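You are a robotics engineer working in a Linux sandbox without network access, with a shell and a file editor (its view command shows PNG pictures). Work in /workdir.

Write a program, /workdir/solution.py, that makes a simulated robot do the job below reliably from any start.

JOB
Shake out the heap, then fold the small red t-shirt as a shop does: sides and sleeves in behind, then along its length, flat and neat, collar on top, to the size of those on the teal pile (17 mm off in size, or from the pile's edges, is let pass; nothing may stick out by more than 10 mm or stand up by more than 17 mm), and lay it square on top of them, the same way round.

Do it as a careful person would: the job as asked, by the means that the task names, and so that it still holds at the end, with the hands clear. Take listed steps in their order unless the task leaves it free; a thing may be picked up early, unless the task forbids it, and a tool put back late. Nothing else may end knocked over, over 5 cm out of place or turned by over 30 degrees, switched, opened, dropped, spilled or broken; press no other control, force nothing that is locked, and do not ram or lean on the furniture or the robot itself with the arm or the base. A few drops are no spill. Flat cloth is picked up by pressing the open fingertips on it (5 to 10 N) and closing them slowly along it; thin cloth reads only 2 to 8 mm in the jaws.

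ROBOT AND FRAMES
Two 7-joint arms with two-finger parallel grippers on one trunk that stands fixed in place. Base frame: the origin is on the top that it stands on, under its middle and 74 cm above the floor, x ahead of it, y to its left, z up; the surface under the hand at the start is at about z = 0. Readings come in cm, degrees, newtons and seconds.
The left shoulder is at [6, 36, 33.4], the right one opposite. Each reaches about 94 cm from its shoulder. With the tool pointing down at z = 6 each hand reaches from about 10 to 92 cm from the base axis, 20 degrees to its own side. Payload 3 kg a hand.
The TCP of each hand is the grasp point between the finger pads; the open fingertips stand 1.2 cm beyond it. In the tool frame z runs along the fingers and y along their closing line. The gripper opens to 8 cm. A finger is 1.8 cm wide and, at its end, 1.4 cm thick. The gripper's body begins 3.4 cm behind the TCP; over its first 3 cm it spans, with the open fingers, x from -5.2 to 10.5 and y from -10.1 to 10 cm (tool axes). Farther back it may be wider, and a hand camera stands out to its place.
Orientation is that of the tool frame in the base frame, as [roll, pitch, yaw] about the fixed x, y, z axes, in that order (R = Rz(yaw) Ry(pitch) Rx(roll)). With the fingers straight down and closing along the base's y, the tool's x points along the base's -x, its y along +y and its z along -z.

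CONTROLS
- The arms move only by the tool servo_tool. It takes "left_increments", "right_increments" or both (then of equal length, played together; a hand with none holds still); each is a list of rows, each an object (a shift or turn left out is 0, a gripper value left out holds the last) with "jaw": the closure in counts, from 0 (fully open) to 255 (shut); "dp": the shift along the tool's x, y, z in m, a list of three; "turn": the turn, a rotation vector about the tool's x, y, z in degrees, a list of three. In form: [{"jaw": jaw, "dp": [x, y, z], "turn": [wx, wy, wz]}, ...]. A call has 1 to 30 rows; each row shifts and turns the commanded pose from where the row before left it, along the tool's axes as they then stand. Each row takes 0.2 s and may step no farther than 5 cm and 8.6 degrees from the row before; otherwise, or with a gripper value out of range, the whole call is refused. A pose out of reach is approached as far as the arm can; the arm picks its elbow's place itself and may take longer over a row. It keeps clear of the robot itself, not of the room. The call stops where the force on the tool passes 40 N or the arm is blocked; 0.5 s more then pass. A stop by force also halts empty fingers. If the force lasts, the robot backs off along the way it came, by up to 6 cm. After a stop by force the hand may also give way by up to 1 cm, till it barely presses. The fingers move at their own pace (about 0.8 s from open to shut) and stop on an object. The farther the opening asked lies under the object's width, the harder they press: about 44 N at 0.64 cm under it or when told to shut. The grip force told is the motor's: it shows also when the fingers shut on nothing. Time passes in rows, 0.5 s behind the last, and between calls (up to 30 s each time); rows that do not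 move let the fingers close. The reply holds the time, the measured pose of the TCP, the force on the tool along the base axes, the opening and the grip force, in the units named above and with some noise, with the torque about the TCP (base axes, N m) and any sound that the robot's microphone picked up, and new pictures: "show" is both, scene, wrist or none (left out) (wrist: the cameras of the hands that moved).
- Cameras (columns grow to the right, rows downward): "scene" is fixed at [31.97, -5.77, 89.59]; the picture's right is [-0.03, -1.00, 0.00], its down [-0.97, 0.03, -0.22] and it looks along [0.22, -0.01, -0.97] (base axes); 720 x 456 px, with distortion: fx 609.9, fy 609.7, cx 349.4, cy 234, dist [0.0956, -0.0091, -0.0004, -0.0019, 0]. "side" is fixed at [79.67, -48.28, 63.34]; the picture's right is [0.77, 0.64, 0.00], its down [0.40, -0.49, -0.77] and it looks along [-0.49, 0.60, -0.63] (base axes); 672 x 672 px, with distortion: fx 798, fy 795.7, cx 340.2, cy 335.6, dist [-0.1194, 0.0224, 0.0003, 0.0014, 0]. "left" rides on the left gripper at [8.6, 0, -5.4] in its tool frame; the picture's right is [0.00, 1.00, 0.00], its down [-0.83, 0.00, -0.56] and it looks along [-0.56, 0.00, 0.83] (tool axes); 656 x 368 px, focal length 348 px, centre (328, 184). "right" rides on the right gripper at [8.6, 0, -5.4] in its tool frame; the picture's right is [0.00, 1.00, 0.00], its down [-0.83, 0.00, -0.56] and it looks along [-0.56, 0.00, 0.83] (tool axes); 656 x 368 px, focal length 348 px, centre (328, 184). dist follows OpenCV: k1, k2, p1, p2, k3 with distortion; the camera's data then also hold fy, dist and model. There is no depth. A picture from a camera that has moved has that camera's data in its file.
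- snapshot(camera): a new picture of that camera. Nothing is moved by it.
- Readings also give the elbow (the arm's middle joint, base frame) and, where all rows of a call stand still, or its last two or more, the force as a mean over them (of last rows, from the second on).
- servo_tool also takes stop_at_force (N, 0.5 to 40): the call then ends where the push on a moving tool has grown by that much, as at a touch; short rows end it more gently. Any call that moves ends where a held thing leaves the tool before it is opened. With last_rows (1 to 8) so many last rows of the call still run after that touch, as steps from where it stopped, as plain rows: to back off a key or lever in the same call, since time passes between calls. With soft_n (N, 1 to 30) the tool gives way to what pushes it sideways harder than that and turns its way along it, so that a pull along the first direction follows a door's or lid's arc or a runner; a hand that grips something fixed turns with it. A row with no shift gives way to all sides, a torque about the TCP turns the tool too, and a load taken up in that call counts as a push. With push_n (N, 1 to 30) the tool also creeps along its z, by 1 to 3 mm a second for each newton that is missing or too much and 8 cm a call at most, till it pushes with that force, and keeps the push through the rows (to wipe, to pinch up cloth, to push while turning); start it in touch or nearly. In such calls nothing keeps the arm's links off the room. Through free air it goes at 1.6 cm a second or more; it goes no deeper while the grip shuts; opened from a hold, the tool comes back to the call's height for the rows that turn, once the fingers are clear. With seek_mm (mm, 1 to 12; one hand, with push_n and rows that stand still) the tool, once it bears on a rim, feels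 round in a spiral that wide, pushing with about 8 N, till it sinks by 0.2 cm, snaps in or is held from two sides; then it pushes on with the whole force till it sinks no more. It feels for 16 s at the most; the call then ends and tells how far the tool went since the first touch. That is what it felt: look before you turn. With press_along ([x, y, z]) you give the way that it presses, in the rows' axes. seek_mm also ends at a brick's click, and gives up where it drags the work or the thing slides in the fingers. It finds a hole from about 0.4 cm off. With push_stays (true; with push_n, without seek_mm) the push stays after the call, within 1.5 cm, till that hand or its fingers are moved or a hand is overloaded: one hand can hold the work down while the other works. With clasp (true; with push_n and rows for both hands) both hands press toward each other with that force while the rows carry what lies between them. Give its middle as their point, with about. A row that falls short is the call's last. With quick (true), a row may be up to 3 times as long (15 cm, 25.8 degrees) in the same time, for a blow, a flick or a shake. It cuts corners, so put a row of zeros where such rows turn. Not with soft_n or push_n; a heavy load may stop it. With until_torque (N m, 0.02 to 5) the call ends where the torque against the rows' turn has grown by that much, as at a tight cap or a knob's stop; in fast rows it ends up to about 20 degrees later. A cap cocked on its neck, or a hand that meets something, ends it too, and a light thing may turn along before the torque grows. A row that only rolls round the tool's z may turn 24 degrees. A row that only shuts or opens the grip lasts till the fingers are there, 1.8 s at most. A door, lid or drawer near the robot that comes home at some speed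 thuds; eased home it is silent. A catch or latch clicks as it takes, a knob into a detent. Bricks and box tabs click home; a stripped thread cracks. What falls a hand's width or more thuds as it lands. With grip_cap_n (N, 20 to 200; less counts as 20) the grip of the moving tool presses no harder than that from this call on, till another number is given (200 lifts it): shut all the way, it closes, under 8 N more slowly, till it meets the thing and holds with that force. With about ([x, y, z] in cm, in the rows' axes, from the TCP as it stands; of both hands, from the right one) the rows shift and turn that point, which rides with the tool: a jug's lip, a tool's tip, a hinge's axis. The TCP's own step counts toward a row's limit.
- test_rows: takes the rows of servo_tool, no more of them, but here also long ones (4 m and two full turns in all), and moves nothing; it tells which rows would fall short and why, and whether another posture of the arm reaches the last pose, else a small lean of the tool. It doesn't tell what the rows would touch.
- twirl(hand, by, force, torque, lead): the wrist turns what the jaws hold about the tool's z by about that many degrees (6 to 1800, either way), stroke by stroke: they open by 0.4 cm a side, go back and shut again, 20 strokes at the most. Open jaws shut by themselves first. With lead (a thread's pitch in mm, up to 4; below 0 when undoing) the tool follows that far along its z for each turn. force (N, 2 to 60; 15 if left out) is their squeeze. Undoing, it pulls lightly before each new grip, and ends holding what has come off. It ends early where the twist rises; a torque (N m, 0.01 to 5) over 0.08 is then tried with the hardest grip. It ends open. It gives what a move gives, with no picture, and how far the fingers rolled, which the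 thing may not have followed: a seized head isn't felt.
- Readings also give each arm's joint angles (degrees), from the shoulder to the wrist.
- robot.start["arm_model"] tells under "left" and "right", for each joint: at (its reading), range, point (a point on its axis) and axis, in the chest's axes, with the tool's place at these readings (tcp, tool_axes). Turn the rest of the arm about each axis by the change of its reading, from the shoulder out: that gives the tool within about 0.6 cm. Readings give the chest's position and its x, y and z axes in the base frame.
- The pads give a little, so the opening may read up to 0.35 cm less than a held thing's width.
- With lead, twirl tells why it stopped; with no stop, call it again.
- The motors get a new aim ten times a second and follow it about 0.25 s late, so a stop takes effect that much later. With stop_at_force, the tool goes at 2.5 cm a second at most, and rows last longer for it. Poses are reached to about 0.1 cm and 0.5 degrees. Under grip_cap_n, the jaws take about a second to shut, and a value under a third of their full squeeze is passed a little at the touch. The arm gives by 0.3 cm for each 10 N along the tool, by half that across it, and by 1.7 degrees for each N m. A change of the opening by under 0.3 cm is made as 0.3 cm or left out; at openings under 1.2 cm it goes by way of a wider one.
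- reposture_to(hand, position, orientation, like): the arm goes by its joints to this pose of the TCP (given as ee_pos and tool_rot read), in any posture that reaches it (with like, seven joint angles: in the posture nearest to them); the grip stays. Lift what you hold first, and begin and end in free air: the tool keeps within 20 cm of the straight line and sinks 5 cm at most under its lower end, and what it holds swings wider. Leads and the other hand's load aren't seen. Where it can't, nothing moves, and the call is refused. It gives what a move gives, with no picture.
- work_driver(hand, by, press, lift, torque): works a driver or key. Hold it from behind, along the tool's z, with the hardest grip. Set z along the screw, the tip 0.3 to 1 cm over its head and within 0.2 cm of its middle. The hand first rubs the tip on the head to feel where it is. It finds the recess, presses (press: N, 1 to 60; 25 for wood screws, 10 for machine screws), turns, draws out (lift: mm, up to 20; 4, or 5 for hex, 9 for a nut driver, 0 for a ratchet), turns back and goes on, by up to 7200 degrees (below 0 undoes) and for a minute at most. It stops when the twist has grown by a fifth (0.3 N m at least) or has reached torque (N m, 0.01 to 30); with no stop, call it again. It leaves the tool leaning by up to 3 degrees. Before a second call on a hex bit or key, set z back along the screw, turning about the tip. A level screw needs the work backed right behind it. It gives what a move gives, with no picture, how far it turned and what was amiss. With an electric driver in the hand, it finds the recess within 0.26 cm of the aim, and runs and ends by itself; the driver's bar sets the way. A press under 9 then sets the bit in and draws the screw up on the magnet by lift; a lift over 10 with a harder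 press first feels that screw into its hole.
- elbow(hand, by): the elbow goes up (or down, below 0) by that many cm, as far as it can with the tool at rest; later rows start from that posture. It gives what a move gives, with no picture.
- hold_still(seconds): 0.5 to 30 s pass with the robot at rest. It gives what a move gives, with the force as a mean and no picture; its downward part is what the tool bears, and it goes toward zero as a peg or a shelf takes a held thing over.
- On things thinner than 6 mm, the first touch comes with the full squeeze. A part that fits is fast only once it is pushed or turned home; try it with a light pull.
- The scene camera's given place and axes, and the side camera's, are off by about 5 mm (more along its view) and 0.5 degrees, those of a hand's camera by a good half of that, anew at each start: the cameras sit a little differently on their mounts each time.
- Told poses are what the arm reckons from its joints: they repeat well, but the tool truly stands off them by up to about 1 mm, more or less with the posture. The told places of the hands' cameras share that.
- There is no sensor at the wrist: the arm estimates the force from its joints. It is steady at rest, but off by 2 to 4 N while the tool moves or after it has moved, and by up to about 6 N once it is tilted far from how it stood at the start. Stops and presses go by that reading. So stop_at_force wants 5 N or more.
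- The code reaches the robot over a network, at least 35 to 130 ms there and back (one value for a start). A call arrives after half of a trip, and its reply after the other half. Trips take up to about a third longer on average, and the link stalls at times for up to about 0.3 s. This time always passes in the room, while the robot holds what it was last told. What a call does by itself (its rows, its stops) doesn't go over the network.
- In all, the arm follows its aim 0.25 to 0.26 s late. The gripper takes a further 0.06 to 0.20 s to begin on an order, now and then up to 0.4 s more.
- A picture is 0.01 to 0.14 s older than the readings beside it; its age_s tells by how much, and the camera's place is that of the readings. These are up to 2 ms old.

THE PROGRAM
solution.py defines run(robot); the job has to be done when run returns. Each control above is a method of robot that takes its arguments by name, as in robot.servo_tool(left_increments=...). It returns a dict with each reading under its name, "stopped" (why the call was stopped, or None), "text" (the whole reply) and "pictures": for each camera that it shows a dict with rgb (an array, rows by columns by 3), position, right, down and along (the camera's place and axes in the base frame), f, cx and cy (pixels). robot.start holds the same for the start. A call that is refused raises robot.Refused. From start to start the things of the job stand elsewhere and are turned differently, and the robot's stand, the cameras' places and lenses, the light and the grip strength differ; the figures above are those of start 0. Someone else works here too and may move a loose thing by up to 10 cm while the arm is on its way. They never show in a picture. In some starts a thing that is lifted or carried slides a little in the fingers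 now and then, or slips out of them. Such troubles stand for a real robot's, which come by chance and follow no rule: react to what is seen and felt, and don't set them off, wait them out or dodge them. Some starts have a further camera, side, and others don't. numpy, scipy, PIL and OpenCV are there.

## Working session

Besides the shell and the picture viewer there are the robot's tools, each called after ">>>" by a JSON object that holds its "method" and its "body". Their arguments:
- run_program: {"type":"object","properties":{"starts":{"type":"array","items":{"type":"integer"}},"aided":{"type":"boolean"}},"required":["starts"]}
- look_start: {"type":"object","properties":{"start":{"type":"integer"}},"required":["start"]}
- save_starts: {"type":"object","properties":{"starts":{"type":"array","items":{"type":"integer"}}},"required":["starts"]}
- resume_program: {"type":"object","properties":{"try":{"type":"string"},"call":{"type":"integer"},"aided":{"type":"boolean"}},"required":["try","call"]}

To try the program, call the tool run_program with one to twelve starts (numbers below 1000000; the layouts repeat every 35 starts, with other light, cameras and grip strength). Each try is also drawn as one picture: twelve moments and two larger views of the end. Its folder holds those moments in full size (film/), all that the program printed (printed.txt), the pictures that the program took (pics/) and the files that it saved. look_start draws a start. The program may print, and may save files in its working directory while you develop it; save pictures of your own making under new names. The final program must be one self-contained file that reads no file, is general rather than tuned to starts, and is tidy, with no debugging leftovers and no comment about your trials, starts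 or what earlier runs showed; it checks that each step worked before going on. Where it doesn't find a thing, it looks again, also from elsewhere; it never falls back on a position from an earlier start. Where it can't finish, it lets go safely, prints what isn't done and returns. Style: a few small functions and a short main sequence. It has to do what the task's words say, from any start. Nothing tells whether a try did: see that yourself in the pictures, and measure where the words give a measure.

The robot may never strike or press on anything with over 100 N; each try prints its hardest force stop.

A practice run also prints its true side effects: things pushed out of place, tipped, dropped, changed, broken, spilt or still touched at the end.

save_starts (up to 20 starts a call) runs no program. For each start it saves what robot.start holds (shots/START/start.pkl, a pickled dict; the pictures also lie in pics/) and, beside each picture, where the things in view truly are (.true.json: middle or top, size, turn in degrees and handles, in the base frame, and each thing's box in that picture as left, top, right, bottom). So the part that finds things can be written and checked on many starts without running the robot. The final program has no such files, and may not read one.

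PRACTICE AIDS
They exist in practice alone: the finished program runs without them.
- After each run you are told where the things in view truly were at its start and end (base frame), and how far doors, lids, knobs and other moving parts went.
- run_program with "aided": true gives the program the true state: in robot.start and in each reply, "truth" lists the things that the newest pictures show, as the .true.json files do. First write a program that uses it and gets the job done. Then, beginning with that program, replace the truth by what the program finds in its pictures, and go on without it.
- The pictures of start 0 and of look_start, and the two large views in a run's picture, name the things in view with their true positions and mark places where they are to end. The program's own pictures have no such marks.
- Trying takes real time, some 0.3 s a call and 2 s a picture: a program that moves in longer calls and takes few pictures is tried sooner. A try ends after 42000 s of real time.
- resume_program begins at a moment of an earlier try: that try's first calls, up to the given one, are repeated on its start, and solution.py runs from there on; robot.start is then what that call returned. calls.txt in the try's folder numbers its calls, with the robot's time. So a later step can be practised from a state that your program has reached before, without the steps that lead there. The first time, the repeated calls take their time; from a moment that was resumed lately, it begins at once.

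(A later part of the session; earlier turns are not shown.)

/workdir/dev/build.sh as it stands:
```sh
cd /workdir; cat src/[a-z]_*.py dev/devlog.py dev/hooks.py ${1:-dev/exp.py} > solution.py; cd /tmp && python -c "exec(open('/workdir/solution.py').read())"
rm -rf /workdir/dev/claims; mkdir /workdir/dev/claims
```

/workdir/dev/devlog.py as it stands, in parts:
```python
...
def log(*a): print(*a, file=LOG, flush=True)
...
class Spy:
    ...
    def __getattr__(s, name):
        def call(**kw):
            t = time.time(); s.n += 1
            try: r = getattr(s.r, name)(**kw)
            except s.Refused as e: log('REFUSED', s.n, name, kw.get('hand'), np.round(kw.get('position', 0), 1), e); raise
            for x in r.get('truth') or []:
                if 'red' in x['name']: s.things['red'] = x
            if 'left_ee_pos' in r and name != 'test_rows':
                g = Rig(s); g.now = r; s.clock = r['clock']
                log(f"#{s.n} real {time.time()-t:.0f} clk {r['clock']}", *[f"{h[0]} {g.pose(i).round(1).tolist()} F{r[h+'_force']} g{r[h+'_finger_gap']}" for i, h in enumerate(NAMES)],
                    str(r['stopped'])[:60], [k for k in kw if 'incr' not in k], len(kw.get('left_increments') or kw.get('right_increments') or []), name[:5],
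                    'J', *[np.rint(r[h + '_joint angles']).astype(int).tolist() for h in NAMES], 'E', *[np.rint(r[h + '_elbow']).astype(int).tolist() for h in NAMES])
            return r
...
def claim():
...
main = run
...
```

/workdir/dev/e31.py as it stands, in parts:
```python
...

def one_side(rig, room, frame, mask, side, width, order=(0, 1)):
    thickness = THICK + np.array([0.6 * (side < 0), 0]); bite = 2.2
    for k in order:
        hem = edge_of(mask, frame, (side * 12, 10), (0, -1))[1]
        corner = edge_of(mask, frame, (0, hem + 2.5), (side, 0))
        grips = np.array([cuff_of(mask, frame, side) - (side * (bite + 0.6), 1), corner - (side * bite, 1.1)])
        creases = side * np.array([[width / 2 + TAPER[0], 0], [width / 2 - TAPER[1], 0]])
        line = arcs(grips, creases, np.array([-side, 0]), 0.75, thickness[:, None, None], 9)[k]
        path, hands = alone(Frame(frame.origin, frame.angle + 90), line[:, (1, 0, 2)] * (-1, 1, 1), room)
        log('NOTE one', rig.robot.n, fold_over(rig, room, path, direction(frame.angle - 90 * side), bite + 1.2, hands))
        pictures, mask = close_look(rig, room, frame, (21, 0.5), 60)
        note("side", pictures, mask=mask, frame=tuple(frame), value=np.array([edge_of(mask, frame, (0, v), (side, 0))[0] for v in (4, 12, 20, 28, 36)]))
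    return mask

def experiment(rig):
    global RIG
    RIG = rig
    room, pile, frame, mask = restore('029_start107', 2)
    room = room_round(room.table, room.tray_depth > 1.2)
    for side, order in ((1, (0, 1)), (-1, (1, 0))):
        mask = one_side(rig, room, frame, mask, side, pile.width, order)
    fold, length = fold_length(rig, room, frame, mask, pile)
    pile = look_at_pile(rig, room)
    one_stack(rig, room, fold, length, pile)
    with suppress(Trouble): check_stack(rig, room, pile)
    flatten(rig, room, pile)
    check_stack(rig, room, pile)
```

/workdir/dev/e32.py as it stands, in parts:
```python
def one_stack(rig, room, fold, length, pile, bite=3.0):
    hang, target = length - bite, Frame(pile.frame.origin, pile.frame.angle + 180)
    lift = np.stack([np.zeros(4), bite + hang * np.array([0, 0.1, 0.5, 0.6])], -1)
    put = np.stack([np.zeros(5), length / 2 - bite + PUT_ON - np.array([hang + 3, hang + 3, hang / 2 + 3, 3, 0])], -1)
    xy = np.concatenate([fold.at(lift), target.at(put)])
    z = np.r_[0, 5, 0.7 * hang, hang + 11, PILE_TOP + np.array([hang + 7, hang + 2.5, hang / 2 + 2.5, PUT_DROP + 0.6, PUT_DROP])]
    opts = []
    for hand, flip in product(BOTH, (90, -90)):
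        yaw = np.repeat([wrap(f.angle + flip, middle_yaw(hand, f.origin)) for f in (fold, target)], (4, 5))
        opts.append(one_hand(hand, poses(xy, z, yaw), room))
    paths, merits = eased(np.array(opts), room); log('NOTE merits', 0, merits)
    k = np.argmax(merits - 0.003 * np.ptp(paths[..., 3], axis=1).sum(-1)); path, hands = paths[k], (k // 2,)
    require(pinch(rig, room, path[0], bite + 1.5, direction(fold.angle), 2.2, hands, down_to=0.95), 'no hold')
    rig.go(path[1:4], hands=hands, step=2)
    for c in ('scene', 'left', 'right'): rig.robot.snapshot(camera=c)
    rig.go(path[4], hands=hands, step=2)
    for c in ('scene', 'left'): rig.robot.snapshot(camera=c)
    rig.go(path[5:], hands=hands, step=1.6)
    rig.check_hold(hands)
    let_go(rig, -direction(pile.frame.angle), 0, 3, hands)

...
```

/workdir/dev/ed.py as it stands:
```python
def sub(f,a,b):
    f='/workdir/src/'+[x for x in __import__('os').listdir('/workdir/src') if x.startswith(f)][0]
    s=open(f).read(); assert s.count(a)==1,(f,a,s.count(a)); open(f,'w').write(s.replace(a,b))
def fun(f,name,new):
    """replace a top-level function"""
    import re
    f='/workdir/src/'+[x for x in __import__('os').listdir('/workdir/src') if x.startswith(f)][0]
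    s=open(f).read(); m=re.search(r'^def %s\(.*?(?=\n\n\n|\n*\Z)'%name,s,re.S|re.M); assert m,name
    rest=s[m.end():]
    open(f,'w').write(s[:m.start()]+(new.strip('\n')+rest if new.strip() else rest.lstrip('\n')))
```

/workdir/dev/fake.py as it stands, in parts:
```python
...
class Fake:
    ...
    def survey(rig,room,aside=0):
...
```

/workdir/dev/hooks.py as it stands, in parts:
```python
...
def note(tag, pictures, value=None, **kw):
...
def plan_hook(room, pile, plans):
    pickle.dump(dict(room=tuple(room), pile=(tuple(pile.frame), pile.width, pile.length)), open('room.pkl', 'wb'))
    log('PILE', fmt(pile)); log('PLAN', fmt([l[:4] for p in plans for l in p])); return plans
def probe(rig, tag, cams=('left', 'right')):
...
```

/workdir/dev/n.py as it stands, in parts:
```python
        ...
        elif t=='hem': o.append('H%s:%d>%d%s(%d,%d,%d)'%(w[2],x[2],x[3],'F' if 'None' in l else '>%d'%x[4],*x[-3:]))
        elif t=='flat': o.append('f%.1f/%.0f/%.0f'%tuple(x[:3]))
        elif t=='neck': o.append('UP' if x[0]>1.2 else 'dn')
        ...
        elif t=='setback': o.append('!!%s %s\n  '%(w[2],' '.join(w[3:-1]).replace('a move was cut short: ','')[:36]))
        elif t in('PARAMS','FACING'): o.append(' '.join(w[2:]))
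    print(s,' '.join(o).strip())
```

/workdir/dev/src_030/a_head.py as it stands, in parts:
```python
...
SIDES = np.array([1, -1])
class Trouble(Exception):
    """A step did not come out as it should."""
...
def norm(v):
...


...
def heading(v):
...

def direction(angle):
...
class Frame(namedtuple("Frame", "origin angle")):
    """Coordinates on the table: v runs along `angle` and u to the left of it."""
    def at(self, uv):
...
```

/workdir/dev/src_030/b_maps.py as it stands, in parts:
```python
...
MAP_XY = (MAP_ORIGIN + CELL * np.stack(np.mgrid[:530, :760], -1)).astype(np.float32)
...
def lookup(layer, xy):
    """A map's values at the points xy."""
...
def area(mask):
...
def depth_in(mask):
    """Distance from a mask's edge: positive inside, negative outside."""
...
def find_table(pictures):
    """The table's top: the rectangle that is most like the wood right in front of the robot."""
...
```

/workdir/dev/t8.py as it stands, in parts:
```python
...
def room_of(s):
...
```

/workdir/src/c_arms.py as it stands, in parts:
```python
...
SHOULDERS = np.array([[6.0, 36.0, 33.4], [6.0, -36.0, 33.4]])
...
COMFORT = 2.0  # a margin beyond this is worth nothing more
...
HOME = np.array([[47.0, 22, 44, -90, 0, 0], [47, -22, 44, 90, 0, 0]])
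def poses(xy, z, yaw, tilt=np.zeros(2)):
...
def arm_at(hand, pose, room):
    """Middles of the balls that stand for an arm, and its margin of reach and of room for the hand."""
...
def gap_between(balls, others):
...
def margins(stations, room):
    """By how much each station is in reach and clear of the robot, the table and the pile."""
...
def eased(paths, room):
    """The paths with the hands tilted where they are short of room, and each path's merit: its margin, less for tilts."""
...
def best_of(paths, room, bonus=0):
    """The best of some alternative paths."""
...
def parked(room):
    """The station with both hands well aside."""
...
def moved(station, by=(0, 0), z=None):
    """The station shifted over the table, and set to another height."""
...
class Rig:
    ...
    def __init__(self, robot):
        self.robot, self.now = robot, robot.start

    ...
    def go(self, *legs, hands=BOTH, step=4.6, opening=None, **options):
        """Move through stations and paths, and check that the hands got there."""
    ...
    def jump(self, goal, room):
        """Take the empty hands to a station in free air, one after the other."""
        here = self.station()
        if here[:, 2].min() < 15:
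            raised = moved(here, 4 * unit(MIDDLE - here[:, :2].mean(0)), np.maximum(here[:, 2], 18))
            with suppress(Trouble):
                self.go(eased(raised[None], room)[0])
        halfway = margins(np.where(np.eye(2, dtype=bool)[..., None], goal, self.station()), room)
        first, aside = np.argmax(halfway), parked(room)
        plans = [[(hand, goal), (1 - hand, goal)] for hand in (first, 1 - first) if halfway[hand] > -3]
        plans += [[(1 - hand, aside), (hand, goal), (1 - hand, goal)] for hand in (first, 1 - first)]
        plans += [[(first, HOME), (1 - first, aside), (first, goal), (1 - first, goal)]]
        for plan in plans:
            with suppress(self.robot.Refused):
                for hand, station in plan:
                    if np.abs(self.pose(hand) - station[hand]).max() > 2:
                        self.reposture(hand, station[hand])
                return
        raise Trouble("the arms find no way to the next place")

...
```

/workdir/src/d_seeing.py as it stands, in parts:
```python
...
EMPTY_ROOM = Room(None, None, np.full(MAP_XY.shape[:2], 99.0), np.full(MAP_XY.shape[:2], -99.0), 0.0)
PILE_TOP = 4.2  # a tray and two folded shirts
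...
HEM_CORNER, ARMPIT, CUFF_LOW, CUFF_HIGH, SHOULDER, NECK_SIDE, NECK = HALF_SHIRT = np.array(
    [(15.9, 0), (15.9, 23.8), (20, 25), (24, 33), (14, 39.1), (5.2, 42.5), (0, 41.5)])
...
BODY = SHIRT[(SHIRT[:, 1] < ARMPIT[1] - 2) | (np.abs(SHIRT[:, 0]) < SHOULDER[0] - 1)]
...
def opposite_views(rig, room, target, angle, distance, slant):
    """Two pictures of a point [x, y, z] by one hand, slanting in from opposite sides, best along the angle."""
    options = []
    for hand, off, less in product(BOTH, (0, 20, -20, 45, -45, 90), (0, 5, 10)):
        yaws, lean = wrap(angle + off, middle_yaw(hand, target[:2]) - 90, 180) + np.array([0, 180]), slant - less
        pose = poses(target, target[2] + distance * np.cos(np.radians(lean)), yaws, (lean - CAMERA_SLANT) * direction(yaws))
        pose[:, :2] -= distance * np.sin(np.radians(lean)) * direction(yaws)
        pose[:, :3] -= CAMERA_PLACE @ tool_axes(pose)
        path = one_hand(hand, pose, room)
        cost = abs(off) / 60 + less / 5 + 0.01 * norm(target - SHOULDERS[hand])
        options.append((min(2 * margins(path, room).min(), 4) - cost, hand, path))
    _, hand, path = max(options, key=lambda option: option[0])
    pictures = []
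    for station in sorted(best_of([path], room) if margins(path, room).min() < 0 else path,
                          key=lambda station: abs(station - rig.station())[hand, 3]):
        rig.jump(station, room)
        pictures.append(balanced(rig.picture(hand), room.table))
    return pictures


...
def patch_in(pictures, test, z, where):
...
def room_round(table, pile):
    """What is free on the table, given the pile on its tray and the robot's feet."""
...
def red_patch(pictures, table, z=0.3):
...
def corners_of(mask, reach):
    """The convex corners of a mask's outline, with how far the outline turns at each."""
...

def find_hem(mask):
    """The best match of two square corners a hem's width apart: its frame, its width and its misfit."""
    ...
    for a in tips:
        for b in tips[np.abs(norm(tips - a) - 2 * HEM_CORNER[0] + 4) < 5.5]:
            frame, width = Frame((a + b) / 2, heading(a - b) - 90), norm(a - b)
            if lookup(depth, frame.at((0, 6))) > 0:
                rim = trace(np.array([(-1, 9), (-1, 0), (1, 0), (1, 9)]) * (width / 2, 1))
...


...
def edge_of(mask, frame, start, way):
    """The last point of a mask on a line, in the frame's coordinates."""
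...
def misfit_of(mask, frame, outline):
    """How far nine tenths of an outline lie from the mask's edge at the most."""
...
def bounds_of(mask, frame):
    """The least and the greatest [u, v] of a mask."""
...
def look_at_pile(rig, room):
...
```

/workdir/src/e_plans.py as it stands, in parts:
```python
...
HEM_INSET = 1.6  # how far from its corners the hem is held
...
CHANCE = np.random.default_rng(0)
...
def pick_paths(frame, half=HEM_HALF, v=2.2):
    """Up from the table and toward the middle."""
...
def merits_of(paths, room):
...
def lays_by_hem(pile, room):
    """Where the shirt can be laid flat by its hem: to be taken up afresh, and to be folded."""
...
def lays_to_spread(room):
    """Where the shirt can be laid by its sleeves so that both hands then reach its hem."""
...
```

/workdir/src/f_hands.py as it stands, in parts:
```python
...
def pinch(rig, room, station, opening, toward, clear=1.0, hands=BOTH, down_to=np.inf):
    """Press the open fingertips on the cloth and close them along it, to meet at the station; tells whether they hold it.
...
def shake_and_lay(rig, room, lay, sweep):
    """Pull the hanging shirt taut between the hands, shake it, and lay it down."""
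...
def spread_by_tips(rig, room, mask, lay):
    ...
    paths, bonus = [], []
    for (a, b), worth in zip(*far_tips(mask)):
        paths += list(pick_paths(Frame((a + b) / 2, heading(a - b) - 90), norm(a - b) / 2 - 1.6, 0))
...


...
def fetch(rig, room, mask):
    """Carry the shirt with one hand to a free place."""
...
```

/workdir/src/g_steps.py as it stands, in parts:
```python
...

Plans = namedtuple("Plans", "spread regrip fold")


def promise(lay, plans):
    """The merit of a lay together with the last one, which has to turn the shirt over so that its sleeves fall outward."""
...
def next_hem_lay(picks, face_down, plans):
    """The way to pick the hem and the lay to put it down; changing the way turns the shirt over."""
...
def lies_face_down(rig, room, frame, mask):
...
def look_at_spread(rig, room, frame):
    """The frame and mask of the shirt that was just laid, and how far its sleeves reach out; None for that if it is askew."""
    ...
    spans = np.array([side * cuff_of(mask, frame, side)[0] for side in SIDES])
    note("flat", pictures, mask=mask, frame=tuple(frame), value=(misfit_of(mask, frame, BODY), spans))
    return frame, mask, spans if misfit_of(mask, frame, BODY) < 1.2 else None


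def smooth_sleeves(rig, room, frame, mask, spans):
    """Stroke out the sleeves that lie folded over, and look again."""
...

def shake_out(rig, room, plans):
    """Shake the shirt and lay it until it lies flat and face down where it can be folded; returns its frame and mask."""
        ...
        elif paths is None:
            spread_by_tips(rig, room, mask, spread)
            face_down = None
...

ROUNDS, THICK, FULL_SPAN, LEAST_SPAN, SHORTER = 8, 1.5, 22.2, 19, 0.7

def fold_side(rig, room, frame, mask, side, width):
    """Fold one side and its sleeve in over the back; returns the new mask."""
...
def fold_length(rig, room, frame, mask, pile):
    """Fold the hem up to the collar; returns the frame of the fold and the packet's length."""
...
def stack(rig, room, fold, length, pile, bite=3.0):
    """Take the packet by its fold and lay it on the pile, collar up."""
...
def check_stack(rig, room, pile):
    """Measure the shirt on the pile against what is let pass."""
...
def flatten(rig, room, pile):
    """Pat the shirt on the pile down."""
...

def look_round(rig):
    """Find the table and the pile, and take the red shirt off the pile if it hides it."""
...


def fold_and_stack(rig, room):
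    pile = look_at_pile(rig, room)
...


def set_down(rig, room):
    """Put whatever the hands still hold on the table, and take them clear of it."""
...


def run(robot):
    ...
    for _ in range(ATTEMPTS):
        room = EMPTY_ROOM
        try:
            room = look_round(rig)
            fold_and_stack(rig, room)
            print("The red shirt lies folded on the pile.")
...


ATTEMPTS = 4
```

```bash
cd /workdir; python - <<'E'
exec(open('/workdir/dev/ed.py').read())
fun('d','far_tips','''
def is_new(pairs, tried):
    """Whether pairs of points differ from the pair that was tried last."""
    return norm(np.asarray(pairs)[..., None, :] - tried).min(-1, initial=np.inf).max(-1) > 7


def far_tips(mask, tried):
    """Pairs of tips that stick out of a crumpled shirt, the sharpest and farthest apart first."""
    tips, turn = corners_of(mask, 2.5)
    pairs = np.transpose(np.triu_indices(len(tips), 1))
    worth = norm(np.diff(tips[pairs], axis=1))[:, 0] + 0.03 * np.minimum(turn[pairs], 90).sum(1) + 30 * is_new(tips[pairs], tried)
    order = np.argsort(-worth)[:6]
    return tips[pairs[order]], worth[order]
''')
sub('d','def find_hem(mask):','def find_hem(mask, tried):')
sub('d','2 * HEM_CORNER[0] + 4) < 5.5]','2 * HEM_CORNER[0] + 2) < 3.5]')
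sub('d','if lookup(depth, frame.at((0, 6))) > 0:','if lookup(depth, frame.at((0, 6))) > 0 and is_new((a, b), tried):')
fun('f','spread_by_tips','''
def spread_by_tips(rig, room, mask, tried, lay):
    """Take the shirt by two far tips and lay it out, which lets its hem fall free; tells whether it was laid."""
    pairs, worth = far_tips(mask, tried)
    paths = np.concatenate([pick_paths(Frame((a + b) / 2, heading(a - b) - 90), norm(a - b) / 2 - 1.6, 0) for a, b in pairs])
    if merits_of(paths, room).max() < -1:
        fetch(rig, room, mask)
        return False
    path = best_of(paths, room, np.repeat(2 * worth + CHANCE.normal(0, 0.5, len(worth)), 2))
    if not pinch(rig, room, path[0], 3.5, np.array([0.1, 0]), clear=3):
        return False
    rig.go(path[1:])
    shake_and_lay(rig, room, lay, 0)
    return True
''')
sub('g','''Plans = namedtuple("Plans", "spread regrip fold")
''','''Plans = namedtuple("Plans", "pile spread regrip fold")
NO_POINTS = np.zeros((0, 2))


def look_round(rig, room):
    """Find the table, the pile and the red shirt's mask, and take the shirt off the pile if it lies there."""
    for aside in (0, 8, -4, 0):
        pictures = survey(rig, room, aside)
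        table = find_table(pictures) if room.table is None else room.table
        pictures = [balanced(picture, table) for picture in pictures]
        teal, red = (patch_in(pictures, test, 3.5, table) for test in (is_teal, is_red))
        if area(red) > 60:
            if area(teal) > 320 or (area(teal) > 200 and depth_in(teal)[red].max() < -3):
                survey_hook(pictures)
                return room_round(table, teal), red_patch(pictures, table)
            fetch(rig, room_round(table, teal | red), red)
    raise Trouble("the red shirt and the pile are not both in view")


def renewed(plans, rig, room):
    """Where to lay the shirt; planned afresh if the pile has been moved."""
    if plans is not None and norm(plans.pile.frame.origin - MAP_XY[room.tray_depth > 0].mean(0)) < 2:
        return plans
    pile = look_at_pile(rig, room)
    return plan_hook(room, pile, Plans(pile, lays_to_spread(room), *lays_by_hem(pile, room)))
''')
s=open('src/g_steps.py').read(); i=s.rindex('def look_round(rig):'); j=s.index('def fold_and_stack'); open('src/g_steps.py','w').write(s[:i]+s[j:])
sub('g','spans if misfit_of(mask, frame, BODY) < 1.2 else None','spans if misfit_of(mask, frame, BODY) < 1.2 and bounds_of(mask, frame)[1, 1] > NECK[1] else None')
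sub('g','value=(misfit_of(mask, frame, BODY), spans))','value=(misfit_of(mask, frame, BODY), spans, bounds_of(mask, frame)[:, 1]))')
fun('g','shake_out','''
def shake_out(rig):
    """Shake the shirt and lay it until it lies flat and face down where it can be folded."""
    room, plans, face_down, tried = EMPTY_ROOM, None, None, NO_POINTS
    for _ in range(ROUNDS):
        room, mask = look_round(rig, room)
        rig.room = room
        plans = renewed(plans, rig, room)
        hem, width, misfit = find_hem(mask, tried)
        note("survey", SURVEY, mask=mask, value=(misfit, width))
        if misfit > CHANCE.uniform(1.3, 1.8):
            if spread_by_tips(rig, room, mask, tried, max(plans.spread, key=lambda lay: promise(lay, plans))):
                tried = rig.station()[:, :2]
            face_down = None
            continue
        paths, picks = eased(pick_paths(hem, width / 2 - HEM_INSET), room)
        if picks.max() < -1.5:
            tried, face_down = paths[0, 0, :, :2], None
            continue
        way, lay = next_hem_lay(picks, face_down, plans)
        note("hem", None, value=(picks, way, lay.way, lay.next_way, lay.frame))
        if not pinch(rig, room, paths[way, 0], 3.2, direction(hem.angle)):
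            continue
        rig.go(paths[way, 1:])
        shake_and_lay(rig, room, lay, 2 * (way != lay.way))
        tried, face_down = rig.station()[:, :2] if misfit > 1 else NO_POINTS, None
        frame, mask, spans = look_at_spread(rig, room, lay.frame)
        if spans is None:
            continue
        tried, face_down = NO_POINTS, lies_face_down(rig, room, frame, mask)
        if STROKES or not face_down:
            frame, mask, spans = smooth_sleeves(rig, room, frame, mask, spans)
        if face_down and lay.next_way is None and spans is not None and spans.min() > LEAST_SPAN:
            return room, plans.pile, frame, mask
    raise Trouble("the shirt does not come to lie flat")
''')
sub('g','22.2, 19, 0.7','22.2, 18.5, 0.7\nSTROKES = False')
sub('g','''        hem = edge_of(mask, frame, (side * 12, 10), (0, -1))[1]
''','''        mask = mask & (room.tray_depth < -2.5)
        hem = edge_of(mask, frame, (side * 12, 10), (0, -1))[1]
''')
fun('g','fold_and_stack','''
def fold_and_stack(rig):
    room, pile, frame, mask = shake_out(rig)
    for side in SIDES:
        mask = fold_side(rig, room, frame, mask, side, pile.width)
    fold, length = fold_length(rig, room, frame, mask, pile)
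    pile = look_at_pile(rig, room)
    stack(rig, room, fold, length, pile)
    flatten(rig, room, pile)
    check_stack(rig, room, pile)
''')
sub('g','''        room = EMPTY_ROOM
        try:
            room = look_round(rig)
            fold_and_stack(rig, room)''','''        try:
            fold_and_stack(rig)''')
sub('g','            set_down(rig, room)','            set_down(rig, rig.room)')
sub('c','self.robot, self.now = robot, robot.start','self.robot, self.now, self.room = robot, robot.start, EMPTY_ROOM')
h=open('dev/hooks.py').read().replace('for p in plans for l','for p in plans[1:] for l')+'''def survey_hook(p):
    global SURVEY; SURVEY = p
'''
open('dev/hooks.py','w').write(h)
d=open('dev/devlog.py').read().replace('''s.things['red'] = x
''','''s.things['red'] = x
                if 'tray' in x['name']:
                    o = s.things.setdefault('tray', x)
                    if norm(np.subtract(x['centre'], o['centre'])) > 0.5: log('NOTE MOVED', s.n, np.subtract(x['centre'], o['centre'])[:2], x['yaw'] - o['yaw']); s.things['tray'] = x
''')
open('dev/devlog.py','w').write(d)
e=open('dev/e31.py').read().split('def one_side')[0]
open('dev/e34.py','w').write(e+'''
def experiment(rig):
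    global RIG, TAPER, ROUNDS, ATTEMPTS, stack
    RIG = rig; k = claim(); ATTEMPTS = 1; ROUNDS = 6
    if k % 3: stack = one_stack
    TAPER = (0.1, 0.9)
    log('NOTE PARAMS', stack.__name__)
    main(rig.robot)
''')
n=open('dev/n.py').read().replace("elif t in('PARAMS','FACING'): o.append(' '.join(w[2:]))","elif t in('PARAMS','FACING'): o.append(' '.join(w[2:]))\n        elif t=='MOVED': o.append(' '.join(w[1:]))").replace("o.append('f%.1f/%.0f/%.0f'%tuple(x[:3]))","o.append('f%.1f/%.0f/%.0f'%tuple(x[:3])+('/%.1f'%x[4] if len(x)>4 else ''))")
open('dev/n.py','w').write(n)
E
sh dev/build.sh dev/e34.py; python dev/fake.py all; grep NOTE /tmp/log.txt | cut -c1-150;  python dev/fake.py all; grep NOTE /tmp/log.txt | tail -3| cut -c1-150
cat > dev/t29.py <<'E'
exec(open('dev/t8.py').read())
class R:
    def station(s): return HOME
    def jump(s,st,room): print(margins(st,room).round(1),end=' ')
    def picture(s,h): print('h%d'%h,end='; ')
balanced0=balanced
for s in map(int,sys.argv[1:]):
    balanced=balanced0; room,pile=room_of(s); balanced=lambda *a:0; print(s,'parked',parked(room)[:,:2].round().tolist(),margins(parked(room),room).round(1),end=': ')
    for a in ((45,46,25),(0,42,18)):
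        try: opposite_views(R(),room,np.r_[pile.frame.origin,PILE_TOP],pile.frame.angle+a[0],*a[1:])
        except Trouble: print('NO',end=' ')
    print()
E
python dev/t29.py 4 10 16 18 13 3 27
```

```text
Setback: the shirt is not square on the pile
Not done: the red shirt does not lie neatly folded on the pile.

NOTE PARAMS stack
NOTE survey 17 [inf 0] top 10.1
NOTE survey 42 [inf 0] top 10.1
NOTE survey 67 [1.3 30.36] top 10.1
NOTE hem 67 [[1.97 -11.06] 0 0 None [[22.5 5] -30]] top 
NOTE flat 80 [0.5 [20.45 20.15] [0.06 42.12]] top 10.1
NOTE neck 80 0.55 top 10.1
NOTE side 89 [8.55 8.55 8.55 8.3 8.75] top 10.1
NOTE side 98 [-9.85 -9.7 -9.15 -8.65 -8.25] top 10.1
NOTE length 107 [[18.3 18.2 18.35 18.05 18 17.9 18.05] 1.11 22.27] top 10.1
NOTE pinched 121 z [2.02 1.95] tilt [5 0] [[8.1 12.4 0.8] [7.3 9.9 0.1] [9.7 0.9 0.1] [-1.5 17.9 0.2] [1.7 7.5 0.2]]
NOTE over 125 z [30.47 30.47] tilt [20 0] [[-33.4 14 0.8] [-32.9 11.4 0.1] [-26.6 4.5 0.1] [-44.5 14.3 0.2] [-36.8 6.6 0.2]]
NOTE put 128 z [7.4 7.4] tilt [10 20] [[-33.4 -8.3 0.8] [-32.9 -10.9 0.1] [-26.6 -17.8 0.1] [-44.5 -8 0.2] [-36.8 -15.6 0.2]]
NOTE pile 136 [[21.08 21.54] [19.7 20.85] [-0.2 1 1.87 -0.21] [0.39 0.12 0.99 0.57] 1.1] top 10.1
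NOTE setback 136 the shirt is not square on the pile top 
NOTE side 98 [-9.85 -9.7 -9.15 -8.65 -8.25] top 10.1
NOTE length 107 [[18.3 18.2 18.35 18.05 18 17.9 18.05] 1.11 22.27] top 10.1
NOTE merits 0 [ 0.18  2.41  0.85 -4.28]
4 parked [[45.0, 22.0], [42.0, -57.0]] 2.1: 3.2 h1; -0.3 h1; 2.6 h1; 2.4 h1; 
10 parked [[45.0, 22.0], [42.0, -57.0]] 5.0: NO 2.1 h1; 2.0 h1; 
16 parked [[45.0, 22.0], [42.0, -57.0]] 5.0: 4.7 h0; 2.2 h0; 3.5 h0; 3.3 h0; 
18 parked [[45.0, 22.0], [38.0, -63.0]] 2.3: 1.8 h0; 1.3 h0; 2.3 h0; 2.3 h0; 
13 parked [[38.0, 63.0], [45.0, -22.0]] 5.0: 4.1 h0; 2.8 h0; 1.7 h0; 2.1 h0; 
3 parked [[38.0, 63.0], [45.0, -22.0]] 5.0: 2.7 h0; 2.6 h0; NO 
27 parked [[38.0, 63.0], [45.0, -22.0]] 5.0: 2.0 h0; 1.5 h0; 2.0 h0; 2.0 h0; Traceback (most recent call last):
  File "/workdir/dev/fake.py", line 47, in <module>
    for k in sys.argv[1:]: G['run'](Fake(int(k))); print()
                           ~~~~~~~~^^^^^^^^^^^^^^
  File "/workdir/solution.py", line 1288, in run
    try: experiment(rig)
         ~~~~~~~~~~^^^^^
  File "/workdir/solution.py", line 1341, in experiment
    main(rig.robot)
    ~~~~^^^^^^^^^^^
  File "/workdir/solution.py", line 1220, in run
    fold_and_stack(rig)
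    ~~~~~~~~~~~~~~^^^^^
  File "/workdir/solution.py", line 1200, in fold_and_stack
    stack(rig, room, fold, length, pile)
    ~~~~~^^^^^^^^^^^^^^^^^^^^^^^^^^^^^^^
  File "/workdir/solution.py", line 1327, in one_stack
    for c in ('scene', 'left', 'right'): rig.robot.snapshot(camera=c)
                                         ~~~~~~~~~~~~~~~~~~^^^^^^^^^^
  File "/workdir/solution.py", line 1243, in call
    try: r = getattr(s.r, name)(**kw)
             ~~~~~~~~~~~~~~~~~~^^^^^^
  File "/workdir/dev/fake.py", line 26, in snapshot
    p=np.array(s.now[camera+'_ee_pos']); R=Rotation.from_euler('xyz',s.now[camera+'_tool_rot'],degrees=True)
               ~~~~~^^^^^^^^^^^^^^^^^^
KeyError: 'scene_ee_pos'
```

```bash
cd /workdir; python - <<'E'
exec(open('/workdir/dev/ed.py').read())
fun('c','parked','''
def parked(hand, room, other_poses):
    """A pose for a hand that is well aside and clear of the other one's poses."""
    spots = poses(SHOULDERS[hand, :2] + 40 * direction(SIDES[hand] * np.arange(40, -61, -10)), 32, -45 * SIDES[hand])
    balls, margin = arm_at(hand, spots, room)
    gap = gap_between(balls, arm_at(1 - hand, other_poses[:, None], room)[0]).min(0)
    return spots[np.argmax(np.minimum(np.minimum(margin, gap - 2), COMFORT))]
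''')
fun('c','one_hand','''
def one_hand(hand, line, room):
    """The path of one hand through a line of poses, with the other hand parked."""
    return np.where(np.arange(2)[:, None] == hand, line[:, None], parked(1 - hand, room, line))
''')
sub('c','first, aside = np.argmax(halfway), parked(room)','first, aside = np.argmax(halfway), [parked(hand, room, goal[None, 1 - hand]) for hand in BOTH]')
sub('d','for hand, off, less in product(BOTH, (0, 20, -20, 45, -45, 90), (0, 5, 10)):','for hand, off, less, aside in product(BOTH, (0, 20, -20, 45, -45, 70, -70, 90), (0, 5, 10), (0, 8, -8)):')
sub('d','''np.sin(np.radians(lean)) * direction(yaws)
''','''np.sin(np.radians(lean)) * direction(yaws) + aside * direction(yaws[0] + 90)
''')
sub('d','cost = abs(off) / 60 + less / 5 +','cost = abs(off) / 60 + less / 5 + abs(aside) / 6 +')
E
time python dev/t29.py 4 10 16 18 13 3 27 12 29 0;  sh dev/build.sh dev/e34.py; rm -rf dev/claims/*
```

```text
Traceback (most recent call last):
  File "/workdir/dev/t29.py", line 8, in <module>
    balanced=balanced0; room,pile=room_of(s); balanced=lambda *a:0; print(s,'parked',parked(room)[:,:2].round().tolist(),margins(parked(room),room).round(1),end=': ')
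                                                                                     ~~~~~~^^^^^^
TypeError: parked() missing 2 required positional arguments: 'room' and 'other_poses'

real	0m0.728s
user	0m0.819s
sys	0m0.131s
```

```bash
cd /workdir; sed -i "s/print(s,'parked'.*/print(s,end=': ')/" dev/t29.py; time python dev/t29.py 4 10 16 18 13 3 27 12 29 0; sed -i "s/for c in ('scene', 'left', 'right'): rig.robot.snapshot(camera=c)/pass/; s/for c in ('scene', 'left'): rig/for c in ('left',): rig/" dev/e34.py; sh dev/build.sh dev/e34.py; mkdir dev/claims/0; python dev/fake.py all; rm -rf dev/claims/*
```

```text
4: 1.8 h0; 2.0 h0; 2.3 h1; 2.2 h1; 
10: 0.2 h1; 0.2 h1; 0.2 h1; 0.2 h1; 
16: 3.5 h0; 2.6 h0; 3.5 h0; 3.5 h0; 
18: 2.1 h0; 1.8 h0; 2.1 h0; 2.1 h0; 
13: 3.0 h0; 3.0 h0; 4.1 h1; 3.0 h1; 
3: 3.0 h0; 1.9 h0; 3.0 h0; 2.9 h0; 
27: 3.0 h0; 2.0 h0; 3.0 h0; 2.4 h0; 
12: 2.3 h0; 2.3 h0; 2.3 h0; 2.3 h0; 
29: 2.7 h0; 2.7 h0; 2.7 h0; 2.7 h0; 
0: 2.7 h0; 2.7 h0; 2.7 h0; 2.0 h0; 
Setback: the shirt is not square on the pile
Not done: the red shirt does not lie neatly folded on the pile.

real	0m6.877s
user	0m6.934s
sys	0m0.248s
```

```bash
cd /workdir; sed -i "s/    if k % 3: stack = one_stack/    stack = one_stack/" dev/e34.py; sh dev/build.sh dev/e34.py
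```

```text
(no output)
```

>>> {"method": "run_program", "body": {"starts": [143,167,150,158,144,156,140,145,160,165,148,173], "aided": true}}

```text
start 143: the program ran to its end; ended at 95 s after 34 calls; force stops 0; side effects: none; picture: runs/034_start143/film.png
truly, at the start (base frame, cm): small red t-shirt middle [52.9, 5.7, 3.1], its own corners (two of the hem, then the upper outer ends) [[56.0, 7.0, 0.8], [53.4, 7.6, 0.1], [46.6, 14.0, 0.1], [56.1, -4.1, 0.2]], the middle of its top edge [48.6, 3.8, 0.2], 22% lying open; folded teal t-shirt middle [37.0, 48.9, 3.6], turned 99.0 degrees; folded teal t-shirt middle [36.0, 48.9, 1.5], turned 96.0 degrees; t-shirt tray middle [36.6, 48.4, 0.5], turned 98.0 degrees
truly, at the end (base frame, cm): small red t-shirt middle [47.0, -1.9, 1.2], its own corners (two of the hem, then the upper outer ends) [[52.3, -17.8, 0.7], [28.8, 2.7, 0.7], [32.3, 10.2, 0.2], [63.2, -14.6, 0.1]], the middle of its top edge [45.2, -1.7, 0.6], 39% lying open; folded teal t-shirt middle [37.0, 48.9, 3.6], turned 99.0 degrees; folded teal t-shirt middle [36.0, 48.9, 1.5], turned 96.0 degrees
Setback: a move was cut short: out of reach
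Not done: the red shirt does not lie neatly folded on the pile.

start 167: the program ran to its end; ended at 95 s after 33 calls; force stops 0; side effects: none; picture: runs/034_start167/film.png
truly, at the start (base frame, cm): small red t-shirt middle [47.9, 19.3, 3.1], its own corners (two of the hem, then the upper outer ends) [[51.2, 20.0, 0.8], [48.8, 21.0, 0.1], [43.3, 28.7, 0.1], [49.2, 9.0, 0.2]], the middle of its top edge [43.3, 18.2, 0.2], 21% lying open; folded teal t-shirt middle [39.8, 50.1, 3.6], turned 108.0 degrees; folded teal t-shirt middle [38.8, 49.1, 1.5], turned 105.0 degrees; t-shirt tray middle [39.5, 49.5, 0.5], turned 106.0 degrees
truly, at the end (base frame, cm): small red t-shirt middle [46.5, 3.5, 1.1], its own corners (two of the hem, then the upper outer ends) [[30.0, -3.6, 1.1], [46.2, 18.4, 0.2], [63.9, 18.0, 0.1], [31.2, -13.1, 0.1]], the middle of its top edge [45.0, 4.6, 0.6], 42% lying open
Setback: a move was cut short: out of reach
Not done: the red shirt does not lie neatly folded on the pile.

start 150: the program ran to its end; ended at 24 s after 23 calls; force stops 0; side effects: none; picture: runs/034_start150/film.png
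truly, at the start (base frame, cm): small red t-shirt middle [59.2, -4.3, 3.1], its own corners (two of the hem, then the upper outer ends) [[60.4, -1.2, 0.8], [58.2, -2.7, 0.1], [48.9, -3.1, 0.1], [68.5, -8.9, 0.2]], the middle of its top edge [57.6, -8.8, 0.2], 22% lying open; folded teal t-shirt middle [26.2, 22.0, 3.6], turned 124.0 degrees; folded teal t-shirt middle [25.5, 21.4, 1.5], turned 122.0 degrees; t-shirt tray middle [26.1, 21.4, 0.5], turned 123.0 degrees
truly, at the end (base frame, cm): small red t-shirt middle [59.2, -4.3, 3.1], its own corners (two of the hem, then the upper outer ends) [[60.4, -1.2, 0.8], [58.2, -2.7, 0.1], [48.9, -3.1, 0.1], [68.5, -8.9, 0.2]], the middle of its top edge [57.6, -8.8, 0.2], 22% lying open; folded teal t-shirt middle [26.2, 22.0, 3.6], turned 124.0 degrees; folded teal t-shirt middle [25.5, 21.4, 1.5], turned 122.0 degrees; t-shirt tray middle [26.1, 21.4, 0.5], turned 123.0 degrees
Setback: the arms find no way to the next place
Not done: the red shirt does not lie neatly folded on the pile.

start 158: the program ran to its end; ended at 207 s after 86 calls; force stops 0; side effects: child tee is still touched; picture: runs/034_start158/film.png
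truly, at the start (base frame, cm): small red t-shirt middle [55.4, -9.0, 3.1], its own corners (two of the hem, then the upper outer ends) [[57.1, -6.1, 0.8], [54.7, -7.3, 0.1], [45.4, -6.3, 0.1], [64.0, -14.8, 0.2]], the middle of its top edge [53.2, -13.2, 0.2], 21% lying open; folded teal t-shirt middle [34.6, 17.3, 3.6], turned 142.0 degrees; folded teal t-shirt middle [34.3, 16.0, 1.5], turned 139.0 degrees; t-shirt tray middle [34.7, 16.7, 0.5], turned 141.0 degrees
truly, at the end (base frame, cm): small red t-shirt middle [54.2, -28.3, 0.6], its own corners (two of the hem, then the upper outer ends) [[31.8, -40.4, 1.1], [31.8, -23.9, 1.5], [64.7, -29.5, 0.9], [67.5, -42.9, 1.6]], the middle of its top edge [74.4, -25.8, 0.2], 72% lying open
Setback: a move was cut short: out of reach
Not done: the red shirt does not lie neatly folded on the pile.

start 144: the program ran to its end; ended at 320 s after 139 calls; force stops 0; side effects: none; picture: runs/034_start144/film.png
truly, at the start (base frame, cm): small red t-shirt middle [49.7, 8.2, 3.1], its own corners (two of the hem, then the upper outer ends) [[50.2, 11.5, 0.8], [48.4, 9.5, 0.1], [39.4, 7.0, 0.1], [59.8, 5.9, 0.2]], the middle of its top edge [49.2, 3.5, 0.2], 21% lying open
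truly, at the end (base frame, cm): small red t-shirt middle [25.5, 15.4, 6.3], its own corners (two of the hem, then the upper outer ends) [[28.1, 8.1, 4.8], [18.3, 9.4, 5.2], [29.8, 12.1, 8.0], [29.0, 2.3, 1.5]], the middle of its top edge [26.5, 8.6, 4.8], 27% lying open; folded teal t-shirt middle [25.8, 16.4, 3.6], turned 167.0 degrees; folded teal t-shirt middle [26.2, 15.1, 1.5], turned 165.0 degrees; t-shirt tray middle [26.1, 15.8, 0.5], turned 166.0 degrees
Setback: row 1 steps farther than a row can; nothing moved
Not done: the red shirt does not lie neatly folded on the pile.

start 156: the program ran to its end; ended at 225 s after 102 calls; force stops 1, the hardest at 110 N; side effects: tee pile is still touched; child tee is still touched; picture: runs/034_start156/film.png
truly, at the start (base frame, cm): small red t-shirt middle [61.8, -2.3, 3.1], its own corners (two of the hem, then the upper outer ends) [[62.7, 0.9, 0.8], [60.7, -0.8, 0.1], [51.4, -2.3, 0.1], [71.6, -5.8, 0.2]], the middle of its top edge [60.8, -6.9, 0.2], 21% lying open; folded teal t-shirt middle [31.4, 15.9, 3.6], turned 131.0 degrees; folded teal t-shirt middle [30.5, 15.4, 1.5], turned 128.0 degrees; t-shirt tray middle [31.3, 15.2, 0.5], turned 130.0 degrees
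truly, at the end (base frame, cm): small red t-shirt middle [53.5, -18.2, 0.8], its own corners (two of the hem, then the upper outer ends) [[31.9, -15.7, 1.4], [33.1, -12.6, 0.5], [60.8, -11.9, 2.3], [64.2, -15.3, 3.7]], the middle of its top edge [72.9, -24.0, 0.2], 53% lying open; folded teal t-shirt middle [30.8, 12.3, 1.5], turned 126.0 degrees; t-shirt tray middle [31.4, 12.2, 0.5], turned 127.0 degrees; folded teal t-shirt middle [31.5, 12.9, 3.6], turned 129.0 degrees
Setback: a move was cut short: stopped in row 4 (left hand): the force on the tool passed its limit at 110 N (the readings are from after the stop); the commanded pose is now the measured one
Not done: the red shirt does not lie neatly folded on the pile.

start 140: the program ran to its end; ended at 355 s after 145 calls; force stops 0; side effects: none; picture: runs/034_start140/film.png
truly, at the start (base frame, cm): small red t-shirt middle [55.9, -9.8, 3.1], its own corners (two of the hem, then the upper outer ends) [[59.1, -8.6, 0.8], [56.6, -7.9, 0.1], [50.1, -1.1, 0.1], [58.6, -19.8, 0.2]], the middle of its top edge [51.5, -11.5, 0.2], 21% lying open; folded teal t-shirt middle [54.8, 26.7, 3.6], turned 68.0 degrees; folded teal t-shirt middle [53.8, 26.4, 1.5], turned 65.0 degrees; t-shirt tray middle [54.1, 26.4, 0.5], turned 66.0 degrees
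truly, at the end (base frame, cm): small red t-shirt middle [55.2, 26.0, 5.9], its own corners (two of the hem, then the upper outer ends) [[48.3, 26.2, 5.4], [49.2, 31.9, 5.1], [50.1, 26.6, 7.3], [48.8, 27.3, 6.2]], the middle of its top edge [45.5, 30.8, 4.8], 29% lying open; folded teal t-shirt middle [54.8, 26.7, 3.6], turned 68.0 degrees; folded teal t-shirt middle [53.8, 26.4, 1.5], turned 65.0 degrees; t-shirt tray middle [54.1, 26.4, 0.5], turned 66.0 degrees
The red shirt lies folded on the pile.

start 145: the program ran to its end; ended at 334 s after 143 calls; force stops 1, the hardest at 46 N; side effects: none; picture: runs/034_start145/film.png
truly, at the start (base frame, cm): small red t-shirt middle [55.0, -20.3, 3.1], its own corners (two of the hem, then the upper outer ends) [[58.1, -18.9, 0.8], [55.5, -18.5, 0.1], [48.5, -12.3, 0.1], [58.6, -30.1, 0.2]], the middle of its top edge [50.8, -22.4, 0.2], 21% lying open; folded teal t-shirt middle [60.7, 16.0, 3.6], turned 78.0 degrees; folded teal t-shirt middle [59.6, 15.8, 1.5], turned 76.0 degrees; t-shirt tray middle [60.1, 15.7, 0.5], turned 77.0 degrees
truly, at the end (base frame, cm): small red t-shirt middle [58.5, 16.8, 5.8], its own corners (two of the hem, then the upper outer ends) [[53.7, 12.7, 4.8], [53.9, 27.1, 4.8], [52.2, 15.0, 5.6], [47.3, 9.9, 0.7]], the middle of its top edge [51.9, 19.7, 4.8], 30% lying open; folded teal t-shirt middle [60.7, 16.0, 3.6], turned 78.0 degrees; folded teal t-shirt middle [59.6, 15.8, 1.5], turned 76.0 degrees; t-shirt tray middle [60.1, 15.7, 0.5], turned 77.0 degrees
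Setback: the shirt is not square on the pile
Not done: the red shirt does not lie neatly folded on the pile.

start 160: the program ran to its end; ended at 222 s after 99 calls; force stops 1, the hardest at 50 N; side effects: none; picture: runs/034_start160/film.png
truly, at the start (base frame, cm): small red t-shirt middle [47.5, -5.2, 3.1], its own corners (two of the hem, then the upper outer ends) [[50.8, -6.0, 0.8], [49.1, -4.0, 0.1], [47.6, 5.3, 0.1], [44.1, -14.9, 0.2]], the middle of its top edge [42.9, -4.1, 0.2], 21% lying open; folded teal t-shirt middle [53.1, 28.4, 3.6], turned 64.0 degrees; folded teal t-shirt middle [52.2, 28.8, 1.5], turned 62.0 degrees; t-shirt tray middle [52.5, 28.2, 0.5], turned 63.0 degrees
truly, at the end (base frame, cm): small red t-shirt middle [36.6, -7.8, 0.8], its own corners (two of the hem, then the upper outer ends) [[16.7, 1.8, 1.1], [17.8, 3.8, 0.9], [43.7, -16.5, 1.2], [48.8, -8.7, 2.4]], the middle of its top edge [54.4, -17.3, 0.2], 50% lying open
Setback: the arms have no room for the next move
Not done: the red shirt does not lie neatly folded on the pile.

start 165: the program ran to its end; ended at 82 s after 32 calls; force stops 0; side effects: none; picture: runs/034_start165/film.png
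truly, at the start (base frame, cm): small red t-shirt middle [50.2, -15.0, 3.1], its own corners (two of the hem, then the upper outer ends) [[53.5, -14.7, 0.8], [51.2, -13.4, 0.1], [46.5, -5.3, 0.1], [50.5, -25.4, 0.2]], the middle of its top edge [45.5, -15.7, 0.2], 22% lying open; folded teal t-shirt middle [55.8, 34.7, 3.6], turned 86.0 degrees; folded teal t-shirt middle [54.5, 34.0, 1.5], turned 83.0 degrees; t-shirt tray middle [55.2, 34.3, 0.5], turned 84.0 degrees
truly, at the end (base frame, cm): small red t-shirt middle [42.9, -0.8, 1.4], its own corners (two of the hem, then the upper outer ends) [[50.7, -15.9, 0.2], [27.2, 0.1, 0.2], [26.3, 12.3, 1.0], [61.2, -13.6, 0.2]], the middle of its top edge [42.4, -1.1, 0.6], 38% lying open; folded teal t-shirt middle [55.8, 34.7, 3.6], turned 86.0 degrees; folded teal t-shirt middle [54.5, 34.0, 1.5], turned 83.0 degrees; t-shirt tray middle [55.2, 34.3, 0.5], turned 84.0 degrees
Setback: a move was cut short: out of reach
Not done: the red shirt does not lie neatly folded on the pile.

start 148: the program ran to its end; ended at 83 s after 34 calls; force stops 0; side effects: none; picture: runs/034_start148/film.png
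truly, at the start (base frame, cm): small red t-shirt middle [46.0, -3.9, 3.1], its own corners (two of the hem, then the upper outer ends) [[49.3, -3.6, 0.8], [47.0, -2.3, 0.1], [42.3, 5.8, 0.1], [46.2, -14.3, 0.2]], the middle of its top edge [41.3, -4.6, 0.2], 21% lying open; folded teal t-shirt middle [53.3, 27.8, 3.6], turned 88.0 degrees; folded teal t-shirt middle [52.0, 26.9, 1.5], turned 85.0 degrees; t-shirt tray middle [52.8, 27.4, 0.5], turned 87.0 degrees
truly, at the end (base frame, cm): small red t-shirt middle [29.0, -18.1, 0.9], its own corners (two of the hem, then the upper outer ends) [[49.8, -11.5, 0.6], [21.4, 2.4, 0.9], [7.5, -10.9, 0.2], [47.1, -31.4, 0.1]], the middle of its top edge [29.9, -13.2, 0.3], 60% lying open
Setback: a move was cut short: out of reach
Not done: the red shirt does not lie neatly folded on the pile.

start 173: the program ran to its end; ended at 84 s after 32 calls; force stops 0; side effects: none; picture: runs/034_start173/film.png
truly, at the start (base frame, cm): small red t-shirt middle [51.5, -10.1, 3.1], its own corners (two of the hem, then the upper outer ends) [[54.6, -8.7, 0.8], [52.0, -8.2, 0.1], [45.1, -1.8, 0.1], [54.9, -19.9, 0.2]], the middle of its top edge [47.3, -12.1, 0.2], 22% lying open; folded teal t-shirt middle [56.9, 18.8, 3.6], turned 71.0 degrees; folded teal t-shirt middle [56.0, 19.3, 1.5], turned 69.0 degrees; t-shirt tray middle [56.2, 18.6, 0.5], turned 70.0 degrees
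truly, at the end (base frame, cm): small red t-shirt middle [25.0, -19.0, 0.6], its own corners (two of the hem, then the upper outer ends) [[48.2, -18.4, 0.2], [25.5, 3.6, 0.5], [5.4, -10.4, 0.7], [40.3, -37.0, 0.2]], the middle of its top edge [29.3, -14.2, 0.2], 66% lying open
Setback: a move was cut short: out of reach
Not done: the red shirt does not lie neatly folded on the pile.
```

```bash
cd /workdir; python dev/n.py 034 | cut -c1-330
```

```text
140 one_stack S9.0 S0.9 H45:1>0F(22,0,-30) f0.3/20/19/42.5 dn side83 side98 LEN114 18.7x21.5 
   PILE145 [[19.92 24.01] [19.15 22.55] [-0.03 -0.41 0.81 0.95] [0.26 0.31 0.51 1.16] 1.2] top 8.1
143 one_stack S9.0 MOVED 20 [ 0. -22.8] -174.0 MOVED 21 [ 0. 22.8] 174.0 MOVED 21 [ 0. -22.8] -174.0 MOVED 22 [ 0. 22.8] 174.0 MOVED 22 [ 0. -22.8] -174.0 MOVED 23 [ 0. 22.8] 174.0 MOVED 23 [ 0. -22.8] -174.0 MOVED 24 [ 0. 22.8] 174.0 MOVED 24 [ 0. -22.8] -174.0 MOVED 25 [ 0. 22.8] 174.0 MOVED 25 [ 0. -22.8] -174.0 MOVED 26 [ 0.
   MOVED 33 [ 0. 22.8] 174.0
144 one_stack S9.0 S0.8 H46:0>1F(62,7,-110) f0.5/24/21/42.8 dn side86 side102 LEN117 20.1x21.3 !!139 row 1 steps farther than a row can;
145 one_stack S9.0 S1.1 H44:1>0F(25,0,-40) f0.3/24/21/43.0 dn side82 side97 LEN113 19.5x21.7 
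   PILE143 [[20.29 24.14] [19.45 22.65] [-0.66 1.07 0.48 2.55] [0.29 0.52 0.54 0.97] 1.7] top 8.6
   !!143 the shirt is not square on the pile
148 one_stack S9.0 MOVED 20 [ -8.1 -16.5] -189.0 MOVED 21 [ 8.1 16.5] 189.0 MOVED 21 [ -8.1 -16.5] -189.0 MOVED 22 [ 8.1 16.5] 189.0 MOVED 22 [ -8.1 -16.5] -189.0 MOVED 23 [ 8.1 16.5] 189.0 MOVED 23 [ -8.1 -16.5] -189.0 MOVED 24 [ 8.1 16.5] 189.0 MOVED 24 [ -8.1 -16.5] -189.0 MOVED 25 [ 8.1 16.5] 189.0 MOVED 25 [ -8.1 -16.5] -18
150 one_stack !!23 the arms find no way to the next pla
156 one_stack S9.0 S1.1 H46:1>0F(32,-15,-10) f0.9/19/24/42.6 dn MOVED 75 [ 0.1 -3. ] -3.0 side84 side99 !!102 stopped in row 4 (left hand): the fo
158 one_stack S9.0 S0.9 H45:1>0F(32,-25,0) f0.9/24/21/43.6 dn side83 !!86 out of reach
160 one_stack S9.0 S0.9 H45:1>0F(17,2,-30) f0.6/23/24/43.1 dn side84 side99 !!99 the arms have no room for the next m
165 one_stack S9.0 !!30 out of reach
167 one_stack S9.0 !!31 out of reach
173 one_stack S9.0 MOVED 20 [ -7. -13.] -170.0 MOVED 21 [ 7. 13.] 170.0 MOVED 21 [ -7. -13.] -170.0 MOVED 22 [ 7. 13.] 170.0 MOVED 22 [ -7. -13.] -170.0 MOVED 23 [ 7. 13.] 170.0 MOVED 23 [ -7. -13.] -170.0 MOVED 24 [ 7. 13.] 170.0 MOVED 24 [ -7. -13.] -170.0 MOVED 25 [ 7. 13.] 170.0 MOVED 25 [ -7. -13.] -170.0 !!32 out of reach
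```

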